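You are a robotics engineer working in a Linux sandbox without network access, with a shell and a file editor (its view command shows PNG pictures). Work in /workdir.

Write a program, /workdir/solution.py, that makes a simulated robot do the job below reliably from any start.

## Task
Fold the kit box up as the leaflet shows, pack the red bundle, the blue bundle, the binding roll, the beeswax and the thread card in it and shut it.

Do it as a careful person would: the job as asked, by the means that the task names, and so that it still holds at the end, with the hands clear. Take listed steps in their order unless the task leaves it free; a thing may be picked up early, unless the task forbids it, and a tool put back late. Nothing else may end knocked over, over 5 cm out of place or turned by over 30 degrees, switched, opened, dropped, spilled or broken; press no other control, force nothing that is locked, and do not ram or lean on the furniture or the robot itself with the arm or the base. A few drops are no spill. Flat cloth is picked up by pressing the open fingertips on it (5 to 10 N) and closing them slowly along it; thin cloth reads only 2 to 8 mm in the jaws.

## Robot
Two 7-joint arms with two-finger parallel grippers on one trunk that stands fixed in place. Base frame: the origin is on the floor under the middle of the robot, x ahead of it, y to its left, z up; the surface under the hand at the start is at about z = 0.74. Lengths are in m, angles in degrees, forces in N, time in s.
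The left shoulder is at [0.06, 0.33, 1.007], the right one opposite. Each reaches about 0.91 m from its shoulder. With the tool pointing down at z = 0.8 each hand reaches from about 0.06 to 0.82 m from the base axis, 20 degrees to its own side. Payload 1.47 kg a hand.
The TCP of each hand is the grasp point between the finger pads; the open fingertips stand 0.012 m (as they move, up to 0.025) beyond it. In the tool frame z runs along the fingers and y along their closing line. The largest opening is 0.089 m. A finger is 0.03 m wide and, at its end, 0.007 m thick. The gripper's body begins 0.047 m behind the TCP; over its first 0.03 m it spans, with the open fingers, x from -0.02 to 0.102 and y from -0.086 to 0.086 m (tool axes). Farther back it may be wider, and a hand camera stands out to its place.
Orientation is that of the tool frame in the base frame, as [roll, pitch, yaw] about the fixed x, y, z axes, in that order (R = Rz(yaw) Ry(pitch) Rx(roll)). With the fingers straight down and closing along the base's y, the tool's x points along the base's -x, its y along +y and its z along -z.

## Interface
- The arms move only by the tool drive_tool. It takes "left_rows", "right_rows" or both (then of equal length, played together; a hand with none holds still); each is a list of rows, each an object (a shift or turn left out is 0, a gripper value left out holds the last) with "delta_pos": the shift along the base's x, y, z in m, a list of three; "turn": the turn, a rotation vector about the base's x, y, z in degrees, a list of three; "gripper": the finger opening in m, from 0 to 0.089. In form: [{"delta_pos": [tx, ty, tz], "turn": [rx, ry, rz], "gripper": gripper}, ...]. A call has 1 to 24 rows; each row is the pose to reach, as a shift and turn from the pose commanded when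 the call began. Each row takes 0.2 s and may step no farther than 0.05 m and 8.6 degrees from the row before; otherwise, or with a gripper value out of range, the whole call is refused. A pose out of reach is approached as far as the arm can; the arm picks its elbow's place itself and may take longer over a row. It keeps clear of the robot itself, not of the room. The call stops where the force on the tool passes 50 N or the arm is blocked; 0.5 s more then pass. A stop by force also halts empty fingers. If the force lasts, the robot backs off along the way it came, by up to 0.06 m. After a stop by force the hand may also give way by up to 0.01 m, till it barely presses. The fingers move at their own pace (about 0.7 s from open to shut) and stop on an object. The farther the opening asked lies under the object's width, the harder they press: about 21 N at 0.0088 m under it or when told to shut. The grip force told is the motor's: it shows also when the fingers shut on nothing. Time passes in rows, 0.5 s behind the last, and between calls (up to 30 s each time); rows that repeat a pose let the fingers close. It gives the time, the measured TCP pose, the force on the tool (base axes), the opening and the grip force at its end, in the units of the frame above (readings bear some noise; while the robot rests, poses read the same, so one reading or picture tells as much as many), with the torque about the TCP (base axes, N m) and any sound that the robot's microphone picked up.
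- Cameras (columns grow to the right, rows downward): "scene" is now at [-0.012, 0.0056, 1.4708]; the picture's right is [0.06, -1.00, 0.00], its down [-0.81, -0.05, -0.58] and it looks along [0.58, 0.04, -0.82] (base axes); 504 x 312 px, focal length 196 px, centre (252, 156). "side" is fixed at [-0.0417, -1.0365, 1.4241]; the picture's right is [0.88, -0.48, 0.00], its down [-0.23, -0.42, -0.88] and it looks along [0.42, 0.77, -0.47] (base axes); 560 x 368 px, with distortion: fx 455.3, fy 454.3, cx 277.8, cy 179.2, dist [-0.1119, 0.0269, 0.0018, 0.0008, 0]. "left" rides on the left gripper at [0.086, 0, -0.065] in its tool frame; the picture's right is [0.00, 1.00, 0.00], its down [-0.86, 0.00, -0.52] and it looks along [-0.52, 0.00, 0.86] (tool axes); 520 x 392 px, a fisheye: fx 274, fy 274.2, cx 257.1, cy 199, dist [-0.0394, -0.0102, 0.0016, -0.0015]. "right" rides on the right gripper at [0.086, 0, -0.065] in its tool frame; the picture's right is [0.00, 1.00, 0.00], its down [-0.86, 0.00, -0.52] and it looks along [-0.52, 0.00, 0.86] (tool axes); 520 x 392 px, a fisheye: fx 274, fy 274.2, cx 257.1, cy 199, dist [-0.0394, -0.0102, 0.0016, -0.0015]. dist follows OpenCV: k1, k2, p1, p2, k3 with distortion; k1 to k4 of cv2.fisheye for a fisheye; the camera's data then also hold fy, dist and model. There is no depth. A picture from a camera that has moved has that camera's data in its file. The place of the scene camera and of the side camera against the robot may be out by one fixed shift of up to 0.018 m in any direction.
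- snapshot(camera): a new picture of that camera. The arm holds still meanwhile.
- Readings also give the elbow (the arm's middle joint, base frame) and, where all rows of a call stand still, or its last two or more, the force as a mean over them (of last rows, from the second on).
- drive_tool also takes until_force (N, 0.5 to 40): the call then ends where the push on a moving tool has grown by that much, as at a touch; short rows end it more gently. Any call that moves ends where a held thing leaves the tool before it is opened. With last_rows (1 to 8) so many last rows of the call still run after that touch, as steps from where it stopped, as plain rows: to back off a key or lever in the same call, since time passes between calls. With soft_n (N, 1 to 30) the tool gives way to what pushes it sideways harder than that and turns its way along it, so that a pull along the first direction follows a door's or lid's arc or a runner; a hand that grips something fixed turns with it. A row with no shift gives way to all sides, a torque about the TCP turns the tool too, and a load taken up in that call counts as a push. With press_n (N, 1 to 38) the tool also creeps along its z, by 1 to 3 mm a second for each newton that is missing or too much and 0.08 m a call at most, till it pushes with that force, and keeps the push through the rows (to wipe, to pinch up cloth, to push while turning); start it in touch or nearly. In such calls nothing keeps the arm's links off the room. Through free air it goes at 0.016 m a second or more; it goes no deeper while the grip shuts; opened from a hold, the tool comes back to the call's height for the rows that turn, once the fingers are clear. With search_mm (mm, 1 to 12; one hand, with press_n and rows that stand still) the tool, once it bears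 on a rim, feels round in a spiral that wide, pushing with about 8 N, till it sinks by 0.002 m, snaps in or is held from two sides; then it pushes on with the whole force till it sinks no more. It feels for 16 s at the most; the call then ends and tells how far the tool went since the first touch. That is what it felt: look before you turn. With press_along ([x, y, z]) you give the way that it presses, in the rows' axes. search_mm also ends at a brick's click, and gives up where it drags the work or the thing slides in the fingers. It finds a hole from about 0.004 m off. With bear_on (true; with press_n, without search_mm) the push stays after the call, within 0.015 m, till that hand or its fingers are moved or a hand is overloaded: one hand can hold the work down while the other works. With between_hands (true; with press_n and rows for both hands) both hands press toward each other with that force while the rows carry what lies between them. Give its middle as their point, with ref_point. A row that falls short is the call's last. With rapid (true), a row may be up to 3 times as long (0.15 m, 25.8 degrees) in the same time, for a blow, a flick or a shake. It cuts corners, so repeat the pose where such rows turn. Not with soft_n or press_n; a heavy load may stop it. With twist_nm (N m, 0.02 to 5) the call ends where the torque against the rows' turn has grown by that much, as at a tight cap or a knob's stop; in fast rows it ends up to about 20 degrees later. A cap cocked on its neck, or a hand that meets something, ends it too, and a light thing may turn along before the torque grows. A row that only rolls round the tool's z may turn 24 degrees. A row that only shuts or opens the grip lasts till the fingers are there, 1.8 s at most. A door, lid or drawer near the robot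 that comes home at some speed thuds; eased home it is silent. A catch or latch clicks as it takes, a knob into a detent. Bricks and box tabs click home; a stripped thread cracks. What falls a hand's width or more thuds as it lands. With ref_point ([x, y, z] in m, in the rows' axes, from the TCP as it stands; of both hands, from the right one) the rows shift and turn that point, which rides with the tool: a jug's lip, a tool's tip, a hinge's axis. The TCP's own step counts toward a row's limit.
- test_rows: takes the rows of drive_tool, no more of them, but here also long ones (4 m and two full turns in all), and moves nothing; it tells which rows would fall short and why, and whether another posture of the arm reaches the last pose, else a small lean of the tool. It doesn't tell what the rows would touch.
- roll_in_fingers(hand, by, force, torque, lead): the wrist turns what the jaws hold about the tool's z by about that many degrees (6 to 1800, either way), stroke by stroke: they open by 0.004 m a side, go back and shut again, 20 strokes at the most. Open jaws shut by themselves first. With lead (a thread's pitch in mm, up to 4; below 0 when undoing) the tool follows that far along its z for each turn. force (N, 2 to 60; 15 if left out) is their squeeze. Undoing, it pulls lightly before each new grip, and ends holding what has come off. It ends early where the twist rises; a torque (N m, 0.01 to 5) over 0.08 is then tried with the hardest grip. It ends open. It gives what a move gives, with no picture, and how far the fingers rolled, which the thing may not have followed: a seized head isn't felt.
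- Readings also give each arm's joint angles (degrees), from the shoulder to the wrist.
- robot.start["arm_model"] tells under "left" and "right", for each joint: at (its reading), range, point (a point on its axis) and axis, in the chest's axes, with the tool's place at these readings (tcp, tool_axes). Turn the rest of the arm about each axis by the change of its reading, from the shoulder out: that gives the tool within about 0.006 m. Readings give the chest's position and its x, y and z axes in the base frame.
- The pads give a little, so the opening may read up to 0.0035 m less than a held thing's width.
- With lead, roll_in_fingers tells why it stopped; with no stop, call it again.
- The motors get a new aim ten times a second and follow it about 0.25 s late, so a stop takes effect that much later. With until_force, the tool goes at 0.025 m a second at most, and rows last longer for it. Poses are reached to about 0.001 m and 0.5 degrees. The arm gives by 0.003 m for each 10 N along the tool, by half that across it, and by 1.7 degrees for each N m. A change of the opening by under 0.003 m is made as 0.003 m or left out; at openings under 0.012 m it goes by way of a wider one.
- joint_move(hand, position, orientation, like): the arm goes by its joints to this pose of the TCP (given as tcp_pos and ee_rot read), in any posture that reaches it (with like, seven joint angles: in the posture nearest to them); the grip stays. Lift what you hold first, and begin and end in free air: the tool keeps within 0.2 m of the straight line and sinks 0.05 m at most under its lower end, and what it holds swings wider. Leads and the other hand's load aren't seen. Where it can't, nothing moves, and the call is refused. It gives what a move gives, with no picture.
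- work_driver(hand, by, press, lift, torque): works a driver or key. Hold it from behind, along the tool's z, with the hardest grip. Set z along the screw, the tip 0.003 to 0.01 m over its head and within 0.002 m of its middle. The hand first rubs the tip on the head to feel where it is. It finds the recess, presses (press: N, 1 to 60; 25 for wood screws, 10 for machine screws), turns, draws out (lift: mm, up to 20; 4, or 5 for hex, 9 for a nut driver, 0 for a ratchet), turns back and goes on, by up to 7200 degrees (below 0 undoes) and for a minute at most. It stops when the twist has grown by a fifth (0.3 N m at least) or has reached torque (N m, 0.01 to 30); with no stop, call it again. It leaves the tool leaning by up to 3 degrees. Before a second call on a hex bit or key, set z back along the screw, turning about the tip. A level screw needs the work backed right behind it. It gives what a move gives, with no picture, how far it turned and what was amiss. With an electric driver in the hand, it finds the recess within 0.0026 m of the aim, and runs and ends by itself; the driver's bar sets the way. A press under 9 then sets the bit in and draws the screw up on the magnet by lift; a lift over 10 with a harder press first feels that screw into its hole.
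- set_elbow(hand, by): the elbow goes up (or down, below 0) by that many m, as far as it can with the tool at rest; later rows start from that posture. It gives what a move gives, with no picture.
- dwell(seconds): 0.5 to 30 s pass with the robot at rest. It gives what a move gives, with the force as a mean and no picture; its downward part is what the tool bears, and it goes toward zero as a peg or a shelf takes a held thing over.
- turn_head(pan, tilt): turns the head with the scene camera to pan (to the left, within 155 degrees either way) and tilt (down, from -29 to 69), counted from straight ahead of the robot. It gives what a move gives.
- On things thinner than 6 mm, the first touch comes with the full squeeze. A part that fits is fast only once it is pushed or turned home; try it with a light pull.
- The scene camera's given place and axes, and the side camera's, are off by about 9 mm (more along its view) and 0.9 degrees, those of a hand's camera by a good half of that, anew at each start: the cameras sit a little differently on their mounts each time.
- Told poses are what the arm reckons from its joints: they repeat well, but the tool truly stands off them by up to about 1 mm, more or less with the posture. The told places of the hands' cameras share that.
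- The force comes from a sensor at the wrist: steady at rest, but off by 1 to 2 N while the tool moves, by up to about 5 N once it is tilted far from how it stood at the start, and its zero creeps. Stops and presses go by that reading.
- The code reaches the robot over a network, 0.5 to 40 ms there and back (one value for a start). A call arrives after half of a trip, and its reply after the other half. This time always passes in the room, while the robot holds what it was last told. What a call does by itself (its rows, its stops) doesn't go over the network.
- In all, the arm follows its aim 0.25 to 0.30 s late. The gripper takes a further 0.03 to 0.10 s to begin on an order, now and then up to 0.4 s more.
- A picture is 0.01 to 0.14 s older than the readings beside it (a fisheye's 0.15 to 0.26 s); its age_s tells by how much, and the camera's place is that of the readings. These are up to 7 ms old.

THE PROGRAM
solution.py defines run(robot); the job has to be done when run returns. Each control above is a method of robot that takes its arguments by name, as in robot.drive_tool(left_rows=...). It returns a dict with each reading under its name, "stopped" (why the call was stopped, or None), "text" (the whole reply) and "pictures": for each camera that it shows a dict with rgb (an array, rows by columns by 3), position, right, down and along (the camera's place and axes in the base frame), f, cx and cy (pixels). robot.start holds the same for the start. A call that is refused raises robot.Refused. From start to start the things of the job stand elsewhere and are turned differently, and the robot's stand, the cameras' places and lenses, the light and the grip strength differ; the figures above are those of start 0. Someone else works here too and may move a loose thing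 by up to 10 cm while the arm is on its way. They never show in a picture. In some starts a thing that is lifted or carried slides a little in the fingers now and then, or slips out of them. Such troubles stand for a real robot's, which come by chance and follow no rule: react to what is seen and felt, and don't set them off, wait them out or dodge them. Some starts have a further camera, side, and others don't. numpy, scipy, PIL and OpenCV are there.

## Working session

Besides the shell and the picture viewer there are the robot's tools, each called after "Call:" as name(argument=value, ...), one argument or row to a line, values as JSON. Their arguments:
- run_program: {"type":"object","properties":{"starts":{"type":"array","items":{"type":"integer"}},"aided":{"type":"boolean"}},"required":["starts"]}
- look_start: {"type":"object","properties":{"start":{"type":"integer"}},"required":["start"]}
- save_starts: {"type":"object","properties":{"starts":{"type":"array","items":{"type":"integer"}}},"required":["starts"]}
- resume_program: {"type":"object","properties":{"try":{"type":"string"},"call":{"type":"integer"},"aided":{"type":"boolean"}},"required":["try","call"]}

Start 0 reads:
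time: 0.0
left_tcp_pos: [0.4674, 0.2591, 1.0239]
left_ee_rot: [-180.0, 0.1, 180.0]
left_force: [0.0, 0.0, 0.0]
left_torque: [0.0, 0.0, 0.0]
left_gripper_width: 0.0888
left_grip_force: 0.0
left_joint angles: [85.1, -31.9, -61.0, 119.3, -28.2, 78.9, -145.9]
left_elbow: [0.0941, 0.4672, 1.269]
right_tcp_pos: [0.3766, -0.109, 1.0817]
right_ee_rot: [-180.0, 0.0, 179.9]
right_force: [0.0, 0.0, 0.0]
right_torque: [0.0, 0.0, 0.0]
right_gripper_width: 0.0888
right_grip_force: 0.0
right_joint angles: [48.2, -18.3, -11.1, 116.3, -3.5, 81.7, -141.7]
right_elbow: [0.039, -0.369, 1.301]
chest position: [-0.0, 0.0, 1.007]
chest axes: [[1.0, 0.0, 0.0], [0.0, 1.0, 0.0], [0.0, 0.0, 1.0]]
head pan, tilt: [3.6, 54.7]
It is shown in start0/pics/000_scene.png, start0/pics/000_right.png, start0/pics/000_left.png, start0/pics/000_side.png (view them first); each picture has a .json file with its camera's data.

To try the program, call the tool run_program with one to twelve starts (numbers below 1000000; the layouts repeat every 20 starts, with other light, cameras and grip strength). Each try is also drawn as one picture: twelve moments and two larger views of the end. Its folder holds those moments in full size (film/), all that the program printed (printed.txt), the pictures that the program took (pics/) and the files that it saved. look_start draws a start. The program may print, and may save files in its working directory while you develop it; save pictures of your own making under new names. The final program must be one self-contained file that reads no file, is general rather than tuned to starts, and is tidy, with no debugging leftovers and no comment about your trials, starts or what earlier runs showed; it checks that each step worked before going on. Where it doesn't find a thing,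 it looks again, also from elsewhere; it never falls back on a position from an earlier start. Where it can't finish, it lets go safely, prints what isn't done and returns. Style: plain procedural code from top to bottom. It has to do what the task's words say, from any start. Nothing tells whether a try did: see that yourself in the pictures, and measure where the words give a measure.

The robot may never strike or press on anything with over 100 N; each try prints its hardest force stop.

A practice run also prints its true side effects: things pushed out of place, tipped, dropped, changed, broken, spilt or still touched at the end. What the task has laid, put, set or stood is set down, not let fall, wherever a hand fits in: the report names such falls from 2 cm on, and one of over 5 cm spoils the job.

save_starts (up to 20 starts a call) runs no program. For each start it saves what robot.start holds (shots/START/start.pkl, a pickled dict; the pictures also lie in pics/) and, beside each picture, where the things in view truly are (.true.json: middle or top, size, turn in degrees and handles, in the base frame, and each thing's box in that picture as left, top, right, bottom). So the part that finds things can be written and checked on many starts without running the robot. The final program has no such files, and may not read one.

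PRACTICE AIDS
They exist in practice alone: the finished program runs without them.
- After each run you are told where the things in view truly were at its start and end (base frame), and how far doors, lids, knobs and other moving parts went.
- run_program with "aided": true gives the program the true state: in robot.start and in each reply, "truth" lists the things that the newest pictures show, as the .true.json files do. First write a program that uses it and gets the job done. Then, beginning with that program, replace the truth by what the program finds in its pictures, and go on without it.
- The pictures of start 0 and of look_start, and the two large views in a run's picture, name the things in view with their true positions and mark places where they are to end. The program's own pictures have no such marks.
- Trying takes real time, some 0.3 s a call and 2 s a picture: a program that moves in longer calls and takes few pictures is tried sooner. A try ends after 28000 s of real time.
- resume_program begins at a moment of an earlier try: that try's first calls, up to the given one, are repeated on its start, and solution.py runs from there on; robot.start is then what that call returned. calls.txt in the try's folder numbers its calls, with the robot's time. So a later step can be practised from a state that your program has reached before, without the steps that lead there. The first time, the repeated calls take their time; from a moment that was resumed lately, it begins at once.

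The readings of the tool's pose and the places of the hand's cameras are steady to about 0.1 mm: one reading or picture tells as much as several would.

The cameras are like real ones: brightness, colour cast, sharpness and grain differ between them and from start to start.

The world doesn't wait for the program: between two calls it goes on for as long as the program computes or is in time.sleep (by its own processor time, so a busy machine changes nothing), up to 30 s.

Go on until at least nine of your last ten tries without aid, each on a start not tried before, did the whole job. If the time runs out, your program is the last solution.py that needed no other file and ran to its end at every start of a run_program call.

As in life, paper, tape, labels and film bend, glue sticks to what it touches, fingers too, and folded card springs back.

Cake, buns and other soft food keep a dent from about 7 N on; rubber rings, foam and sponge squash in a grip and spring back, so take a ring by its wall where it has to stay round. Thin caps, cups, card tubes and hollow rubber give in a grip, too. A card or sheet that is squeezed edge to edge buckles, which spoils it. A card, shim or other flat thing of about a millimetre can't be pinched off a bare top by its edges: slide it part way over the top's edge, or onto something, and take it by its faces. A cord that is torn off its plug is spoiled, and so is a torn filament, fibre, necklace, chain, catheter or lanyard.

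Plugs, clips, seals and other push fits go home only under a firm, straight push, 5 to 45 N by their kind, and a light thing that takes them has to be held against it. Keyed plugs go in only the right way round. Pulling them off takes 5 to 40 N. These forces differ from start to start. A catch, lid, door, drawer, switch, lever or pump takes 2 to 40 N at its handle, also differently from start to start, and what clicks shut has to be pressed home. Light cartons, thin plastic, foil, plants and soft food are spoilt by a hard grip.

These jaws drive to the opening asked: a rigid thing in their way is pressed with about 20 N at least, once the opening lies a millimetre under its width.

```bash
cd /workdir && ls -laR . | head -100 && nproc && free -g && python3 -V
```

```text
.:
total 16
drwxr-xr-x  4 agent agent 4096 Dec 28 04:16 .
drwxr-xr-x 22 root  root  4096 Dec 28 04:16 ..
drwxr-xr-x  2 agent agent 4096 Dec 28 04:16 pics
drwxr-xr-x  3 agent agent 4096 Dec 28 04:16 start0

./pics:
total 8
drwxr-xr-x 2 agent agent 4096 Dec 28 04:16 .
drwxr-xr-x 4 agent agent 4096 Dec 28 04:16 ..

./start0:
total 12
drwxr-xr-x 3 agent agent 4096 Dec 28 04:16 .
drwxr-xr-x 4 agent agent 4096 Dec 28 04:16 ..
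drwxr-xr-x 2 agent agent 4096 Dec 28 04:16 pics

./start0/pics:
total 1216
drwxr-xr-x 2 agent agent   4096 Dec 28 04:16 .
drwxr-xr-x 3 agent agent   4096 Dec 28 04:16 ..
-rw-r--r-- 1 agent agent    273 Jan  1  1970 000_left.json
-rw-r--r-- 1 agent agent 298898 Jan  1  1970 000_left.png
-rw-r--r-- 1 agent agent    267 Jan  1  1970 000_right.json
-rw-r--r-- 1 agent agent 323944 Jan  1  1970 000_right.png
-rw-r--r-- 1 agent agent    197 Jan  1  1970 000_scene.json
-rw-r--r-- 1 agent agent 271188 Jan  1  1970 000_scene.png
-rw-r--r-- 1 agent agent    278 Jan  1  1970 000_side.json
-rw-r--r-- 1 agent agent 317107 Jan  1  1970 000_side.png
2
               total        used        free      shared  buff/cache   available
Mem:               3           0           3           0           0           3
Swap:              0           0           0
Python 3.13.15
```

View /workdir/start0/pics/000_scene.png

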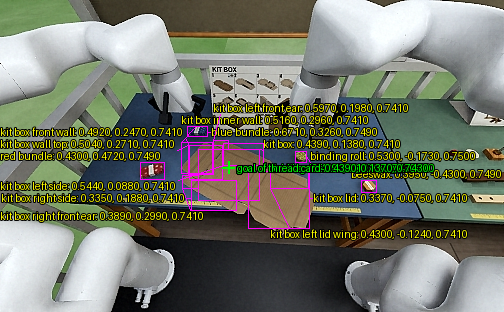

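View /workdir/start0/pics/000_right.png

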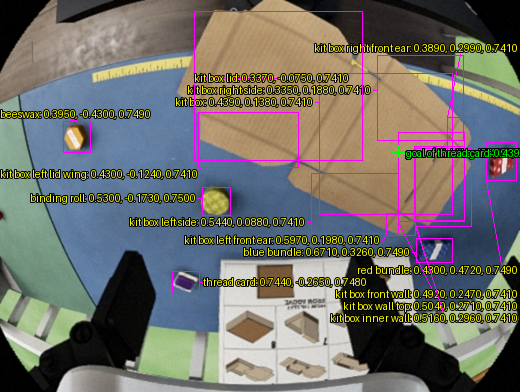

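View /workdir/start0/pics/000_left.png

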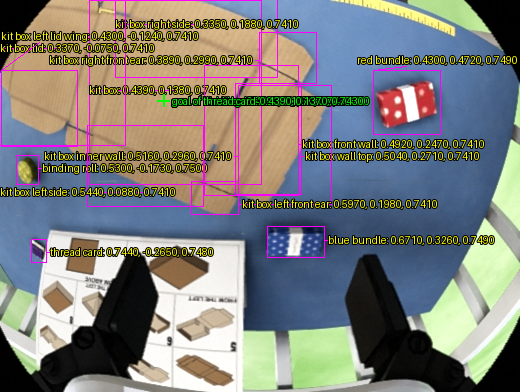

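View /workdir/start0/pics/000_side.png

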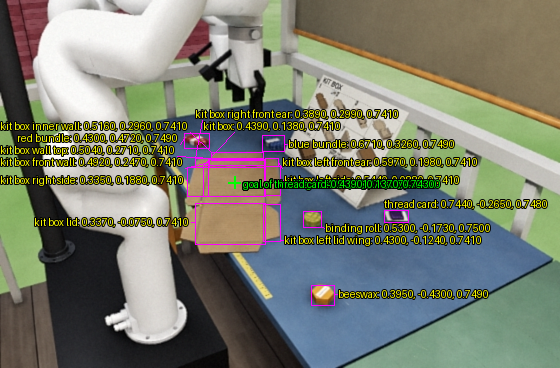

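Call:
save_starts(
  starts=[0,1,2,3,4,5,6,7,8,9,10,11,12,13,14,15,16,17,18,19],
)

```text
shots/0: start.pkl, pics/000_scene.true.json, pics/000_right.true.json, pics/000_left.true.json, pics/000_side.true.json
shots/1: start.pkl, pics/000_scene.true.json, pics/000_right.true.json, pics/000_left.true.json, pics/000_side.true.json
shots/2: start.pkl, pics/000_scene.true.json, pics/000_right.true.json, pics/000_left.true.json, pics/000_side.true.json
shots/3: start.pkl, pics/000_scene.true.json, pics/000_right.true.json, pics/000_left.true.json, pics/000_side.true.json
shots/4: start.pkl, pics/000_scene.true.json, pics/000_right.true.json, pics/000_left.true.json, pics/000_side.true.json
shots/5: start.pkl, pics/000_scene.true.json, pics/000_right.true.json, pics/000_left.true.json, pics/000_side.true.json
shots/6: start.pkl, pics/000_scene.true.json, pics/000_right.true.json, pics/000_left.true.json, pics/000_side.true.json
shots/7: start.pkl, pics/000_scene.true.json, pics/000_right.true.json, pics/000_left.true.json, pics/000_side.true.json
shots/8: start.pkl, pics/000_scene.true.json, pics/000_right.true.json, pics/000_left.true.json, pics/000_side.true.json
shots/9: start.pkl, pics/000_scene.true.json, pics/000_right.true.json, pics/000_left.true.json, pics/000_side.true.json
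shots/10: start.pkl, pics/000_scene.true.json, pics/000_right.true.json, pics/000_left.true.json, pics/000_side.true.json
shots/11: start.pkl, pics/000_scene.true.json, pics/000_right.true.json, pics/000_left.true.json, pics/000_side.true.json
shots/12: start.pkl, pics/000_scene.true.json, pics/000_right.true.json, pics/000_left.true.json, pics/000_side.true.json
shots/13: start.pkl, pics/000_scene.true.json, pics/000_right.true.json, pics/000_left.true.json, pics/000_side.true.json
shots/14: start.pkl, pics/000_scene.true.json, pics/000_right.true.json, pics/000_left.true.json, pics/000_side.true.json
shots/15: start.pkl, pics/000_scene.true.json, pics/000_right.true.json, pics/000_left.true.json, pics/000_side.true.json
shots/16: start.pkl, pics/000_scene.true.json, pics/000_right.true.json, pics/000_left.true.json, pics/000_side.true.json
shots/17: start.pkl, pics/000_scene.true.json, pics/000_right.true.json, pics/000_left.true.json, pics/000_side.true.json
shots/18: start.pkl, pics/000_scene.true.json, pics/000_right.true.json, pics/000_left.true.json, pics/000_side.true.json
shots/19: start.pkl, pics/000_scene.true.json, pics/000_right.true.json, pics/000_left.true.json, pics/000_side.true.json
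```

```bash
cd /workdir && cat start0/pics/*.json; ls -R | head -60
```

```text
{"position": [0.3799, 0.2592, 1.0885], "right": [0.0001, 1.0, 0.0009], "down": [0.8552, -0.0006, 0.5183], "along": [0.5183, 0.0007, -0.8552], "f": 274.0, "cx": 257.1, "cy": 199.0, "fy": 274.2, "dist": [-0.0394, -0.0102, 0.0016, -0.0015], "model": "fisheye", "age_s": 0.206}{"position": [0.2909, -0.1088, 1.146], "right": [0.0012, 1.0, 0.0013], "down": [0.856, -0.0017, 0.517], "along": [0.517, 0.0006, -0.856], "f": 274.0, "cx": 257.1, "cy": 199.0, "fy": 274.2, "dist": [-0.0394, -0.0102, 0.0016, -0.0015], "model": "fisheye", "age_s": 0.2}{"position": [-0.012, 0.0056, 1.4708], "right": [0.0627, -0.998, 0.0], "down": [-0.8146, -0.0512, -0.5777], "along": [0.5766, 0.0362, -0.8162], "f": 195.8, "cx": 252.0, "cy": 156.0, "age_s": 0.042}{"position": [-0.0417, -1.0365, 1.4241], "right": [0.8791, -0.4767, 0.0], "down": [-0.2252, -0.4153, -0.8814], "along": [0.4202, 0.7748, -0.4724], "f": 455.3, "cx": 277.8, "cy": 179.2, "fy": 454.3, "dist": [-0.1119, 0.0269, 0.0018, 0.0008, 0], "model": "radial", "age_s": 0.043}.:
pics
shots
start0

./pics:

./shots:
0
1
10
11
12
13
14
15
16
17
18
19
2
3
4
5
6
7
8
9

./shots/0:
pics
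start.pkl

./shots/0/pics:
000_left.json
000_left.png
000_left.true.json
000_right.json
000_right.png
000_right.true.json
000_scene.json
000_scene.png
000_scene.true.json
000_side.json
000_side.png
000_side.true.json

./shots/1:
pics
start.pkl

./shots/1/pics:
000_left.json
000_left.png
000_left.true.json
000_right.json
000_right.png
000_right.true.json
000_scene.json
000_scene.png
```

```bash
cd /workdir && cat shots/0/pics/000_scene.true.json; echo; python3 -c "
import pickle,pprint
d=pickle.load(open('shots/0/start.pkl','rb'))
for k,v in d.items():
    if k=='pictures':
        for c,p in v.items(): print(c,{a:(b if a!='rgb' else b.shape) for a,b in p.items()})
    else: print(k, v)
"; pip list 2>/dev/null
```

```text
{"time_s": 0.0, "things": [{"name": "kit box", "centre": [0.439, 0.138, 0.741], "size": [0.183, 0.193, 0.003], "yaw": 154.0, "tilt": 0, "foot_top_z": [0.74, 0.743], "box": [198, 149, 259, 200]}, {"name": "red bundle", "centre": [0.43, 0.472, 0.749], "size": [0.09, 0.048, 0.018], "yaw": 112.0, "tilt": 0, "foot_top_z": [0.74, 0.758], "box": [140, 162, 164, 179]}, {"name": "kit box inside", "top": [0.439, 0.137, 0.743], "size": [0.156, 0.156], "yaw": 154.0}, {"name": "blue bundle", "centre": [0.671, 0.326, 0.749], "size": [0.09, 0.048, 0.018], "yaw": -91.0, "tilt": 0, "foot_top_z": [0.74, 0.758], "box": [187, 126, 207, 136]}, {"name": "binding roll", "centre": [0.53, -0.173, 0.75], "size": [0.048, 0.048, 0.02], "yaw": -59.0, "tilt": 0, "foot_top_z": [0.74, 0.76], "box": [295, 151, 306, 162]}, {"name": "beeswax", "centre": [0.395, -0.43, 0.749], "size": [0.05, 0.043, 0.018], "yaw": 23.0, "tilt": 0, "foot_top_z": [0.74, 0.758], "box": [361, 180, 376, 192]}, {"name": "thread card", "centre": [0.744, -0.265, 0.748], "size": [0.044, 0.056, 0.016], "yaw": -120.0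, "tilt": 0, "foot_top_z": [0.74, 0.756]}, {"name": "kit box front wall", "centre": [0.492, 0.247, 0.741], "moves": "turns", "axis": [0.9, -0.44, 0.0], "pivot": [0.481, 0.225, 0.741], "now": -0.0, "shut_open": [90.0, 0.0], "box": [189, 145, 222, 179]}, {"name": "kit box wall top", "centre": [0.504, 0.271, 0.741], "moves": "turns", "axis": [0.9, -0.44, 0.0], "pivot": [0.502, 0.268, 0.741], "now": -0.0, "shut_open": [90.0, 0.0], "box": [188, 145, 213, 174]}, {"name": "kit box inner wall", "centre": [0.516, 0.296, 0.741], "handles": [[0.522, 0.31, 0.741]], "moves": "turns", "axis": [0.9, -0.44, 0.0], "pivot": [0.505, 0.274, 0.741], "now": 0.0, "shut_open": [90.0, 0.0], "box": [181, 142, 212, 173]}, {"name": "kit box right front ear", "centre": [0.389, 0.299, 0.741], "handles": [[0.402, 0.317, 0.741]], "moves": "turns", "axis": [0.9, -0.44, 0.0], "pivot": [0.375, 0.273, 0.741], "now": -0.0, "shut_open": [90.0, 0.0], "box": [182, 175, 198, 188]}, {"name": "kit box left front ear", "centre": [0.597, 0.198, 0.741], "handles": [[0.598, 0.223, 0.741]], "moves": "turns", "axis": [0.9, -0.44, 0.0], "pivot": [0.585, 0.171, 0.741], "now": -0.0, "shut_open": [90.0, 0.0], "box": [213, 140, 228, 149]}, {"name": "kit box right side", "centre": [0.335, 0.188, 0.741], "moves": "turns", "axis": [0.44, 0.9, 0.0], "pivot": [0.357, 0.178, 0.741], "now": 0.0, "shut_open": [90.0, 0.0], "box": [191, 180, 236, 210]}, {"name": "kit box left side", "centre": [0.544, 0.088, 0.741], "moves": "turns", "axis": [-0.44, -0.9, 0.0], "pivot": [0.522, 0.098, 0.741], "now": 0.0, "shut_open": [90.0, 0.0], "box": [223, 143, 263, 165]}, {"name": "kit box lid", "centre": [0.337, -0.075, 0.741], "moves": "turns", "axis": [-0.9, 0.44, 0.0], "pivot": [0.376, 0.008, 0.741], "now": 0.0, "shut_open": [90.0, 0.0], "box":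 [248, 171, 309, 228]}, {"name": "kit box left lid wing", "centre": [0.43, -0.124, 0.741], "handles": [[0.438, -0.139, 0.741]], "moves": "turns", "axis": [-0.44, -0.9, 0.0], "pivot": [0.415, -0.113, 0.741], "now": 0.0, "shut_open": [90.0, 0.0], "box": [270, 168, 308, 188]}]}
stopped None
text time: 0.0
left_tcp_pos: [0.4674, 0.2591, 1.0239]
left_ee_rot: [-180.0, 0.1, 180.0]
left_force: [0.0, 0.0, 0.0]
left_torque: [0.0, 0.0, 0.0]
left_gripper_width: 0.0888
left_grip_force: 0.0
left_joint angles: [85.1, -31.9, -61.0, 119.3, -28.2, 78.9, -145.9]
left_elbow: [0.0941, 0.4672, 1.269]
right_tcp_pos: [0.3766, -0.109, 1.0817]
right_ee_rot: [-180.0, 0.0, 179.9]
right_force: [0.0, 0.0, 0.0]
right_torque: [0.0, 0.0, 0.0]
right_gripper_width: 0.0888
right_grip_force: 0.0
right_joint angles: [48.2, -18.3, -11.1, 116.3, -3.5, 81.7, -141.7]
right_elbow: [0.039, -0.369, 1.301]
chest position: [-0.0, 0.0, 1.007]
chest axes: [[1.0, 0.0, 0.0], [0.0, 1.0, 0.0], [0.0, 0.0, 1.0]]
head pan, tilt: [3.6, 54.7]
time 0.0
left_tcp_pos [0.4674, 0.2591, 1.0239]
left_ee_rot [-180.0, 0.1, 180.0]
left_force [0.0, 0.0, 0.0]
left_torque [0.0, 0.0, 0.0]
left_gripper_width 0.0888
left_grip_force 0.0
left_joint angles [85.1, -31.9, -61.0, 119.3, -28.2, 78.9, -145.9]
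left_elbow [0.0941, 0.4672, 1.269]
right_tcp_pos [0.3766, -0.109, 1.0817]
right_ee_rot [-180.0, 0.0, 179.9]
right_force [0.0, 0.0, 0.0]
right_torque [0.0, 0.0, 0.0]
right_gripper_width 0.0888
right_grip_force 0.0
right_joint angles [48.2, -18.3, -11.1, 116.3, -3.5, 81.7, -141.7]
right_elbow [0.039, -0.369, 1.301]
chest position [-0.0, 0.0, 1.007]
chest axes [[1.0, 0.0, 0.0], [0.0, 1.0, 0.0], [0.0, 0.0, 1.0]]
head pan, tilt [3.6, 54.7]
scene {'position': array([-0.012 ,  0.0056,  1.4708]), 'right': array([ 0.0627, -0.998 ,  0.    ]), 'down': array([-0.8146, -0.0512, -0.5777]), 'along': array([ 0.5766,  0.0362, -0.8162]), 'f': 195.8, 'cx': 252.0, 'cy': 156.0, 'age_s': 0.042, 'rgb': (312, 504, 3)}
right {'position': array([ 0.2909, -0.1088,  1.146 ]), 'right': array([0.0012, 1.    , 0.0013]), 'down': array([ 0.856 , -0.0017,  0.517 ]), 'along': array([ 5.17e-01,  6.00e-04, -8.56e-01]), 'f': 274.0, 'cx': 257.1, 'cy': 199.0, 'fy': 274.2, 'dist': array([-0.0394, -0.0102,  0.0016, -0.0015]), 'model': 'fisheye', 'age_s': 0.2, 'rgb': (392, 520, 3)}
left {'position': array([0.3799, 0.2592, 1.0885]), 'right': array([1.e-04, 1.e+00, 9.e-04]), 'down': array([ 8.552e-01, -6.000e-04,  5.183e-01]), 'along': array([ 5.183e-01,  7.000e-04, -8.552e-01]), 'f': 274.0, 'cx': 257.1, 'cy': 199.0, 'fy': 274.2, 'dist': array([-0.0394, -0.0102,  0.0016, -0.0015]), 'model': 'fisheye', 'age_s': 0.206, 'rgb': (392, 520, 3)}
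side {'position': array([-0.0417, -1.0365,  1.4241]), 'right': array([ 0.8791, -0.4767,  0.    ]), 'down': array([-0.2252, -0.4153, -0.8814]), 'along': array([ 0.4202,  0.7748, -0.4724]), 'f': 455.3, 'cx': 277.8, 'cy': 179.2, 'fy': 454.3, 'dist': array([-0.1119,  0.0269,  0.0018,  0.0008,  0.    ]), 'model': 'radial', 'age_s': 0.043, 'rgb': (368, 560, 3)}
arm_model {'left': {'at': [85.06, -31.94, -60.99, 119.32, -28.23, 78.87, -145.89], 'range': [[-175.0, 175.0], [-116.0, 118.0], [-175.0, 175.0], [-3.0, 181.0], [-175.0, 175.0], [-95.0, 178.0], [-175.0, 175.0]], 'point': [[0.06, 0.33, 0.0], [0.06, 0.33, 0.0], [0.0467, 0.4844, 0.2486], [0.0943, 0.4669, 0.2621], [0.404, 0.3014, 0.2635], [0.404, 0.3014, 0.2635], [0.4671, 0.2589, 0.1666]], 'axis': [[0.0, 0.0, -1.0], [0.9963, 0.0861, 0.0], [0.0456, -0.5271, -0.8486], [0.4193, 0.7811, -0.4627], [-0.8129, 0.55, 0.1918], [0.5607, 0.828, 0.0017], [-0.002, -0.0007, 1.0]], 'slides': [False, False, False, False, False, False, False], 'tcp': [0.4674, 0.259, 0.0168], 'tool_axes': [[-1.0, -0.0001, -0.002], [-0.0001, 1.0, 0.0007], [0.002, 0.0007, -1.0]]}, 'right': {'at': [48.23, -18.33, -11.06, 116.31, -3.48, 81.66, -141.73], 'range': [[-175.0, 175.0], [-116.0, 118.0], [-175.0, 175.0], [-3.0, 181.0], [-175.0, 175.0], [-95.0, 178.0], [-175.0, 175.0]], 'point': [[0.06, -0.33, 0.0], [0.06, -0.33, 0.0], [-0.0014, -0.3987, 0.2781], [0.0387, -0.3689, 0.2943], [0.3167, -0.1561, 0.3215], [0.3167, -0.1561, 0.3215], [0.3764, -0.109, 0.2246]], 'axis': [[0.0, 0.0, 1.0], [-0.7458, 0.6662, 0.0], [-0.2095, -0.2345, 0.9493], [-0.6106, 0.7896, 0.0603], [0.7775, 0.6122, -0.1441], [-0.6186, 0.7857, 0.0003], [0.0005, 0.0008, -1.0]], 'slides': [False, False, False, False, False, False, False], 'tcp': [0.3765, -0.1089, 0.0748], 'tool_axes': [[-1.0, 0.001, -0.0005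], [0.001, 1.0, 0.0008], [0.0005, 0.0008, -1.0]]}}
```

```bash
cd /workdir && python3 - <<'E'
import json,glob
for s in range(20):
    T={}
    for c in ['scene','left','right','side']:
        try:
            for t in json.load(open(f'shots/{s}/pics/000_{c}.true.json'))['things']: T[t['name']]=t
        except Exception as e: pass
    print(s, end=' ')
    for n in ['kit box','red bundle','blue bundle','binding roll','beeswax','thread card']:
        t=T.get(n)
        print(n, (t['centre'],t['size'],t['yaw']) if t else None, end='\n    ')
    print([n for n in T])
E
python3 -c "import numpy, scipy, cv2, PIL; print(numpy.__version__, scipy.__version__, cv2.__version__, PIL.__version__)"; python3 -c "import matplotlib; print(matplotlib.__version__)"; python3 -c "import mujoco"; which gcc g++
```

```text
0 kit box ([0.439, 0.138, 0.741], [0.183, 0.193, 0.003], 154.0)
    red bundle ([0.43, 0.472, 0.749], [0.09, 0.048, 0.018], 112.0)
    blue bundle ([0.671, 0.326, 0.749], [0.09, 0.048, 0.018], -91.0)
    binding roll ([0.53, -0.173, 0.75], [0.048, 0.048, 0.02], -59.0)
    beeswax ([0.395, -0.43, 0.749], [0.05, 0.043, 0.018], 23.0)
    thread card ([0.744, -0.265, 0.748], [0.044, 0.056, 0.016], -120.0)
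    ['kit box', 'red bundle', 'kit box inside', 'blue bundle', 'binding roll', 'beeswax', 'thread card', 'kit box front wall', 'kit box wall top', 'kit box inner wall', 'kit box right front ear', 'kit box left front ear', 'kit box right side', 'kit box left side', 'kit box lid', 'kit box left lid wing']
1 kit box ([0.568, -0.009, 0.741], [0.183, 0.193, 0.003], 38.0)
    red bundle ([0.636, 0.43, 0.749], [0.09, 0.048, 0.018], -144.0)
    blue bundle ([0.444, 0.388, 0.749], [0.09, 0.048, 0.018], -17.0)
    binding roll ([0.603, -0.293, 0.75], [0.048, 0.048, 0.02], 92.0)
    beeswax ([0.696, -0.241, 0.749], [0.05, 0.043, 0.018], 93.0)
    thread card ([0.553, -0.428, 0.748], [0.044, 0.056, 0.016], -101.0)
    ['kit box', 'red bundle', 'kit box inside', 'blue bundle', 'binding roll', 'beeswax', 'thread card', 'kit box lid', 'kit box back wall', 'kit box left lid wing', 'kit box left side', 'kit box left back ear', 'kit box right lid wing', 'kit box right back ear', 'kit box left front ear', 'kit box lid flap']
2 kit box ([0.559, 0.081, 0.741], [0.183, 0.193, 0.003], -166.0)
    red bundle ([0.57, 0.393, 0.749], [0.09, 0.048, 0.018], -4.0)
    blue bundle ([0.592, 0.522, 0.749], [0.09, 0.048, 0.018], -22.0)
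    binding roll ([0.641, -0.359, 0.75], [0.048, 0.048, 0.02], 85.0)
    beeswax ([0.864, -0.249, 0.749], [0.05, 0.043, 0.018], 14.0)
    thread card ([0.492, -0.399, 0.748], [0.044, 0.056, 0.016], 71.0)
    ['kit box', 'red bundle', 'kit box inside', 'blue bundle', 'binding roll', 'beeswax', 'thread card', 'kit box right lid wing', 'kit box right back ear', 'kit box right front ear', 'kit box lid', 'kit box wall top', 'kit box front wall', 'kit box inner wall', 'kit box back wall', 'kit box right side']
3 kit box ([0.403, 0.081, 0.741], [0.183, 0.193, 0.003], 179.0)
    red bundle ([0.421, 0.422, 0.749], [0.09, 0.048, 0.018], -9.0)
    blue bundle ([0.439, 0.321, 0.749], [0.09, 0.048, 0.018], 22.0)
    binding roll ([0.597, -0.494, 0.75], [0.048, 0.048, 0.02], 24.0)
    beeswax ([0.319, -0.338, 0.749], [0.05, 0.043, 0.018], -94.0)
    thread card ([0.418, -0.518, 0.748], [0.044, 0.056, 0.016], 160.0)
    ['kit box', 'red bundle', 'kit box inside', 'blue bundle', 'binding roll', 'beeswax', 'thread card', 'kit box lid flap', 'kit box front wall', 'kit box left side', 'kit box wall top', 'kit box left front ear', 'kit box inner wall', 'kit box right side', 'kit box right front ear', 'kit box lid']
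4 kit box ([0.366, 0.139, 0.741], [0.183, 0.193, 0.003], 167.0)
    red bundle ([0.416, 0.407, 0.749], [0.09, 0.048, 0.018], 90.0)
    blue bundle ([0.382, 0.614, 0.749], [0.09, 0.048, 0.018], -32.0)
    binding roll ([0.591, -0.325, 0.75], [0.048, 0.048, 0.02], 148.0)
    beeswax ([0.458, -0.312, 0.749], [0.05, 0.043, 0.018], 80.0)
    thread card ([0.604, -0.142, 0.748], [0.044, 0.056, 0.016], 168.0)
    ['kit box', 'red bundle', 'kit box inside', 'blue bundle', 'binding roll', 'beeswax', 'thread card', 'kit box inner wall', 'kit box wall top', 'kit box front wall', 'kit box left lid wing', 'kit box left front ear', 'kit box right front ear', 'kit box left back ear', 'kit box lid', 'kit box lid flap']
5 kit box ([0.594, 0.081, 0.741], [0.183, 0.193, 0.003], 177.0)
    red bundle ([0.464, 0.498, 0.749], [0.09, 0.048, 0.018], 72.0)
    blue bundle ([0.49, 0.363, 0.749], [0.09, 0.048, 0.018], 59.0)
    binding roll ([0.677, -0.331, 0.75], [0.048, 0.048, 0.02], -136.0)
    beeswax ([0.854, -0.22, 0.749], [0.05, 0.043, 0.018], 29.0)
    thread card ([0.431, -0.249, 0.748], [0.044, 0.056, 0.016], 107.0)
    ['kit box', 'red bundle', 'kit box inside', 'blue bundle', 'binding roll', 'beeswax', 'thread card', 'kit box inner wall', 'kit box lid flap', 'kit box right lid wing', 'kit box lid', 'kit box wall top', 'kit box front wall', 'kit box right front ear', 'kit box left lid wing', 'kit box back wall']
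6 kit box ([0.466, 0.225, 0.741], [0.183, 0.193, 0.003], -152.0)
    red bundle ([0.392, 0.666, 0.749], [0.09, 0.048, 0.018], -61.0)
    blue bundle ([0.6, 0.601, 0.749], [0.09, 0.048, 0.018], 127.0)
    binding roll ([0.33, -0.188, 0.75], [0.048, 0.048, 0.02], -45.0)
    beeswax ([0.514, -0.268, 0.749], [0.05, 0.043, 0.018], 108.0)
    thread card ([0.434, -0.164, 0.748], [0.044, 0.056, 0.016], 135.0)
    ['kit box', 'red bundle', 'kit box inside', 'blue bundle', 'binding roll', 'beeswax', 'thread card', 'kit box left front ear', 'kit box right lid wing', 'kit box front wall', 'kit box wall top', 'kit box left side', 'kit box inner wall', 'kit box lid', 'kit box lid flap', 'kit box right back ear']
7 kit box ([0.529, 0.083, 0.741], [0.183, 0.193, 0.003], 175.0)
    red bundle ([0.501, 0.399, 0.749], [0.09, 0.048, 0.018], -146.0)
    blue bundle ([0.635, 0.437, 0.749], [0.09, 0.048, 0.018], 118.0)
    binding roll ([0.395, -0.362, 0.75], [0.048, 0.048, 0.02], 82.0)
    beeswax ([0.474, -0.441, 0.749], [0.05, 0.043, 0.018], 81.0)
    thread card ([0.532, -0.327, 0.748], [0.044, 0.056, 0.016], 94.0)
    ['kit box', 'red bundle', 'kit box inside', 'blue bundle', 'binding roll', 'beeswax', 'thread card', 'kit box lid flap', 'kit box right lid wing', 'kit box lid', 'kit box right side', 'kit box right front ear', 'kit box left lid wing', 'kit box front wall', 'kit box right back ear', 'kit box wall top']
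8 kit box ([0.589, 0.131, 0.741], [0.183, 0.193, 0.003], -180.0)
    red bundle ([0.573, 0.458, 0.749], [0.09, 0.048, 0.018], -143.0)
    blue bundle ([0.826, 0.417, 0.749], [0.09, 0.048, 0.018], 6.0)
    binding roll ([0.455, -0.244, 0.75], [0.048, 0.048, 0.02], -176.0)
    beeswax ([0.623, -0.311, 0.749], [0.05, 0.043, 0.018], 102.0)
    thread card ([0.447, -0.364, 0.748], [0.044, 0.056, 0.016], -27.0)
    ['kit box', 'red bundle', 'kit box inside', 'blue bundle', 'binding roll', 'beeswax', 'thread card', 'kit box right front ear', 'kit box right lid wing', 'kit box right side', 'kit box right back ear', 'kit box front wall', 'kit box wall top', 'kit box inner wall', 'kit box lid', 'kit box lid flap']
9 kit box ([0.427, 0.109, 0.741], [0.183, 0.193, 0.003], -178.0)
    red bundle ([0.385, 0.39, 0.749], [0.09, 0.048, 0.018], 115.0)
    blue bundle ([0.536, 0.391, 0.749], [0.09, 0.048, 0.018], -58.0)
    binding roll ([0.49, -0.332, 0.75], [0.048, 0.048, 0.02], 164.0)
    beeswax ([0.638, -0.173, 0.749], [0.05, 0.043, 0.018], -67.0)
    thread card ([0.71, -0.168, 0.748], [0.044, 0.056, 0.016], -169.0)
    ['kit box', 'red bundle', 'kit box inside', 'blue bundle', 'binding roll', 'beeswax', 'thread card', 'kit box left lid wing', 'kit box lid flap', 'kit box lid', 'kit box inner wall', 'kit box wall top', 'kit box front wall', 'kit box left front ear', 'kit box right lid wing', 'kit box left back ear']
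10 kit box ([0.456, 0.128, 0.741], [0.183, 0.193, 0.003], -178.0)
    red bundle ([0.43, 0.529, 0.749], [0.09, 0.048, 0.018], 47.0)
    blue bundle ([0.575, 0.409, 0.749], [0.09, 0.048, 0.018], -71.0)
    binding roll ([0.372, -0.24, 0.75], [0.048, 0.048, 0.02], 61.0)
    beeswax ([0.458, -0.32, 0.749], [0.05, 0.043, 0.018], 51.0)
    thread card ([0.651, -0.169, 0.748], [0.044, 0.056, 0.016], -69.0)
    ['kit box', 'red bundle', 'kit box inside', 'blue bundle', 'binding roll', 'beeswax', 'thread card', 'kit box left lid wing', 'kit box lid flap', 'kit box lid', 'kit box left back ear', 'kit box back wall', 'kit box right front ear', 'kit box front wall', 'kit box wall top', 'kit box inner wall']
11 kit box ([0.431, 0.145, 0.741], [0.183, 0.193, 0.003], -169.0)
    red bundle ([0.456, 0.516, 0.749], [0.09, 0.048, 0.018], 104.0)
    blue bundle ([0.575, 0.35, 0.749], [0.09, 0.048, 0.018], -24.0)
    binding roll ([0.317, -0.363, 0.75], [0.048, 0.048, 0.02], -162.0)
    beeswax ([0.518, -0.34, 0.749], [0.05, 0.043, 0.018], -38.0)
    thread card ([0.301, -0.201, 0.748], [0.044, 0.056, 0.016], -11.0)
    ['kit box', 'red bundle', 'kit box inside', 'blue bundle', 'binding roll', 'beeswax', 'thread card', 'kit box front wall', 'kit box wall top', 'kit box inner wall', 'kit box right front ear', 'kit box right lid wing', 'kit box left front ear', 'kit box right side', 'kit box lid', 'kit box right back ear']
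12 kit box ([0.525, 0.018, 0.741], [0.183, 0.193, 0.003], 20.0)
    red bundle ([0.428, 0.453, 0.749], [0.09, 0.048, 0.018], -141.0)
    blue bundle ([0.678, 0.504, 0.749], [0.09, 0.048, 0.018], -109.0)
    binding roll ([0.712, -0.183, 0.75], [0.048, 0.048, 0.02], 115.0)
    beeswax ([0.573, -0.255, 0.749], [0.05, 0.043, 0.018], 169.0)
    thread card ([0.37, -0.237, 0.748], [0.044, 0.056, 0.016], 124.0)
    ['kit box', 'red bundle', 'kit box inside', 'blue bundle', 'binding roll', 'beeswax', 'thread card', 'kit box left front ear', 'kit box lid', 'kit box lid flap', 'kit box left side', 'kit box left lid wing', 'kit box front wall', 'kit box wall top', 'kit box right lid wing', 'kit box inner wall']
13 kit box ([0.609, 0.256, 0.741], [0.183, 0.193, 0.003], -166.0)
    red bundle ([0.677, 0.597, 0.749], [0.09, 0.048, 0.018], -114.0)
    blue bundle ([0.53, 0.572, 0.749], [0.09, 0.048, 0.018], 109.0)
    binding roll ([0.431, 0.063, 0.75], [0.048, 0.048, 0.02], -60.0)
    beeswax ([0.529, -0.28, 0.749], [0.05, 0.043, 0.018], -159.0)
    thread card ([0.691, -0.244, 0.748], [0.044, 0.056, 0.016], 96.0)
    ['kit box', 'red bundle', 'kit box inside', 'blue bundle', 'binding roll', 'beeswax', 'thread card', 'kit box right front ear', 'kit box inner wall', 'kit box wall top', 'kit box front wall', 'kit box right side', 'kit box left front ear', 'kit box right lid wing', 'kit box right back ear', 'kit box left side']
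14 kit box ([0.542, -0.059, 0.741], [0.183, 0.193, 0.003], 167.0)
    red bundle ([0.523, 0.254, 0.749], [0.09, 0.048, 0.018], -155.0)
    blue bundle ([0.716, 0.241, 0.749], [0.09, 0.048, 0.018], 159.0)
    binding roll ([0.537, -0.489, 0.75], [0.048, 0.048, 0.02], 179.0)
    beeswax ([0.689, -0.311, 0.749], [0.05, 0.043, 0.018], 17.0)
    thread card ([0.771, -0.338, 0.748], [0.044, 0.056, 0.016], -76.0)
    ['kit box', 'red bundle', 'kit box inside', 'blue bundle', 'binding roll', 'beeswax', 'thread card', 'kit box wall top', 'kit box front wall', 'kit box right front ear', 'kit box inner wall', 'kit box lid', 'kit box lid flap', 'kit box right lid wing', 'kit box left lid wing', 'kit box right side']
15 kit box ([0.486, 0.068, 0.741], [0.183, 0.193, 0.003], -148.0)
    red bundle ([0.452, 0.376, 0.749], [0.09, 0.048, 0.018], -144.0)
    blue bundle ([0.73, 0.441, 0.749], [0.09, 0.048, 0.018], 164.0)
    binding roll ([0.387, -0.212, 0.75], [0.048, 0.048, 0.02], 142.0)
    beeswax ([0.736, -0.386, 0.749], [0.05, 0.043, 0.018], 102.0)
    thread card ([0.595, -0.391, 0.748], [0.044, 0.056, 0.016], -89.0)
    ['kit box', 'red bundle', 'kit box inside', 'blue bundle', 'binding roll', 'beeswax', 'thread card', 'kit box wall top', 'kit box inner wall', 'kit box left front ear', 'kit box front wall', 'kit box left side', 'kit box right front ear', 'kit box right lid wing', 'kit box right back ear', 'kit box right side']
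16 kit box ([0.35, 0.05, 0.741], [0.183, 0.193, 0.003], -174.0)
    red bundle ([0.464, 0.353, 0.749], [0.09, 0.048, 0.018], 133.0)
    blue bundle ([0.674, 0.315, 0.749], [0.09, 0.048, 0.018], -120.0)
    binding roll ([0.287, -0.365, 0.75], [0.048, 0.048, 0.02], -51.0)
    beeswax ([0.527, -0.44, 0.749], [0.05, 0.043, 0.018], -117.0)
    thread card ([0.403, -0.452, 0.748], [0.044, 0.056, 0.016], 108.0)
    ['kit box', 'red bundle', 'kit box inside', 'blue bundle', 'binding roll', 'beeswax', 'thread card', 'kit box left front ear', 'kit box left lid wing', 'kit box lid flap', 'kit box lid', 'kit box front wall', 'kit box wall top', 'kit box left side', 'kit box inner wall', 'kit box leaflet']
17 kit box ([0.556, 0.305, 0.741], [0.183, 0.193, 0.003], -176.0)
    red bundle ([0.417, 0.625, 0.749], [0.09, 0.048, 0.018], -149.0)
    blue bundle ([0.737, 0.597, 0.749], [0.09, 0.048, 0.018], -148.0)
    binding roll ([0.575, -0.175, 0.75], [0.048, 0.048, 0.02], 109.0)
    beeswax ([0.479, -0.193, 0.749], [0.05, 0.043, 0.018], 122.0)
    thread card ([0.404, -0.067, 0.748], [0.044, 0.056, 0.016], 36.0)
    ['kit box', 'red bundle', 'kit box inside', 'blue bundle', 'binding roll', 'beeswax', 'thread card', 'kit box right front ear', 'kit box right lid wing', 'kit box right side', 'kit box lid', 'kit box lid flap', 'kit box front wall', 'kit box wall top', 'kit box inner wall', 'kit box right back ear']
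18 kit box ([0.439, 0.126, 0.741], [0.183, 0.193, 0.003], -170.0)
    red bundle ([0.36, 0.615, 0.749], [0.09, 0.048, 0.018], -134.0)
    blue bundle ([0.477, 0.48, 0.749], [0.09, 0.048, 0.018], -56.0)
    binding roll ([0.417, -0.323, 0.75], [0.048, 0.048, 0.02], 3.0)
    beeswax ([0.685, -0.126, 0.749], [0.05, 0.043, 0.018], -13.0)
    thread card ([0.682, -0.223, 0.748], [0.044, 0.056, 0.016], -155.0)
    ['kit box', 'red bundle', 'kit box inside', 'blue bundle', 'binding roll', 'beeswax', 'thread card', 'kit box inner wall', 'kit box wall top', 'kit box left front ear', 'kit box front wall', 'kit box right front ear', 'kit box left side', 'upper swift foot', 'bearing disc', 'kit box right side']
19 kit box ([0.585, 0.078, 0.741], [0.183, 0.193, 0.003], 170.0)
    red bundle ([0.511, 0.478, 0.749], [0.09, 0.048, 0.018], -170.0)
    blue bundle ([0.49, 0.378, 0.749], [0.09, 0.048, 0.018], -106.0)
    binding roll ([0.438, -0.379, 0.75], [0.048, 0.048, 0.02], 27.0)
    beeswax ([0.752, -0.296, 0.749], [0.05, 0.043, 0.018], 17.0)
    thread card ([0.741, -0.16, 0.748], [0.044, 0.056, 0.016], -177.0)
    ['kit box', 'red bundle', 'kit box inside', 'blue bundle', 'binding roll', 'beeswax', 'thread card', 'kit box right front ear', 'kit box right side', 'kit box front wall', 'kit box right lid wing', 'kit box wall top', 'kit box inner wall', 'kit box right back ear', 'kit box lid', 'kit box lid flap']
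2.3.5 1.16.1 4.12.0 12.3.0Traceback (most recent call last):
  File "<string>", line 1, in <module>
    import matplotlib; print(matplotlib.__version__)
    ^^^^^^^^^^^^^^^^^
ModuleNotFoundError: No module named 'matplotlib'
which: no gcc in (/usr/local/sbin:/usr/local/bin:/usr/sbin:/usr/bin:/sbin:/bin)
which: no g++ in (/usr/local/sbin:/usr/local/bin:/usr/sbin:/usr/bin:/sbin:/bin)
```

```bash
cd /workdir && python3 - <<'E'
from PIL import Image
W=Image.new('RGB',(504*4,312*5))
for s in range(20):
    W.paste(Image.open(f'shots/{s}/pics/000_scene.png').convert('RGB').resize((504,312)),((s%4)*504,(s//4)*312))
W.save('pics/all_scene.png')
E
```

```text
(no output)
```

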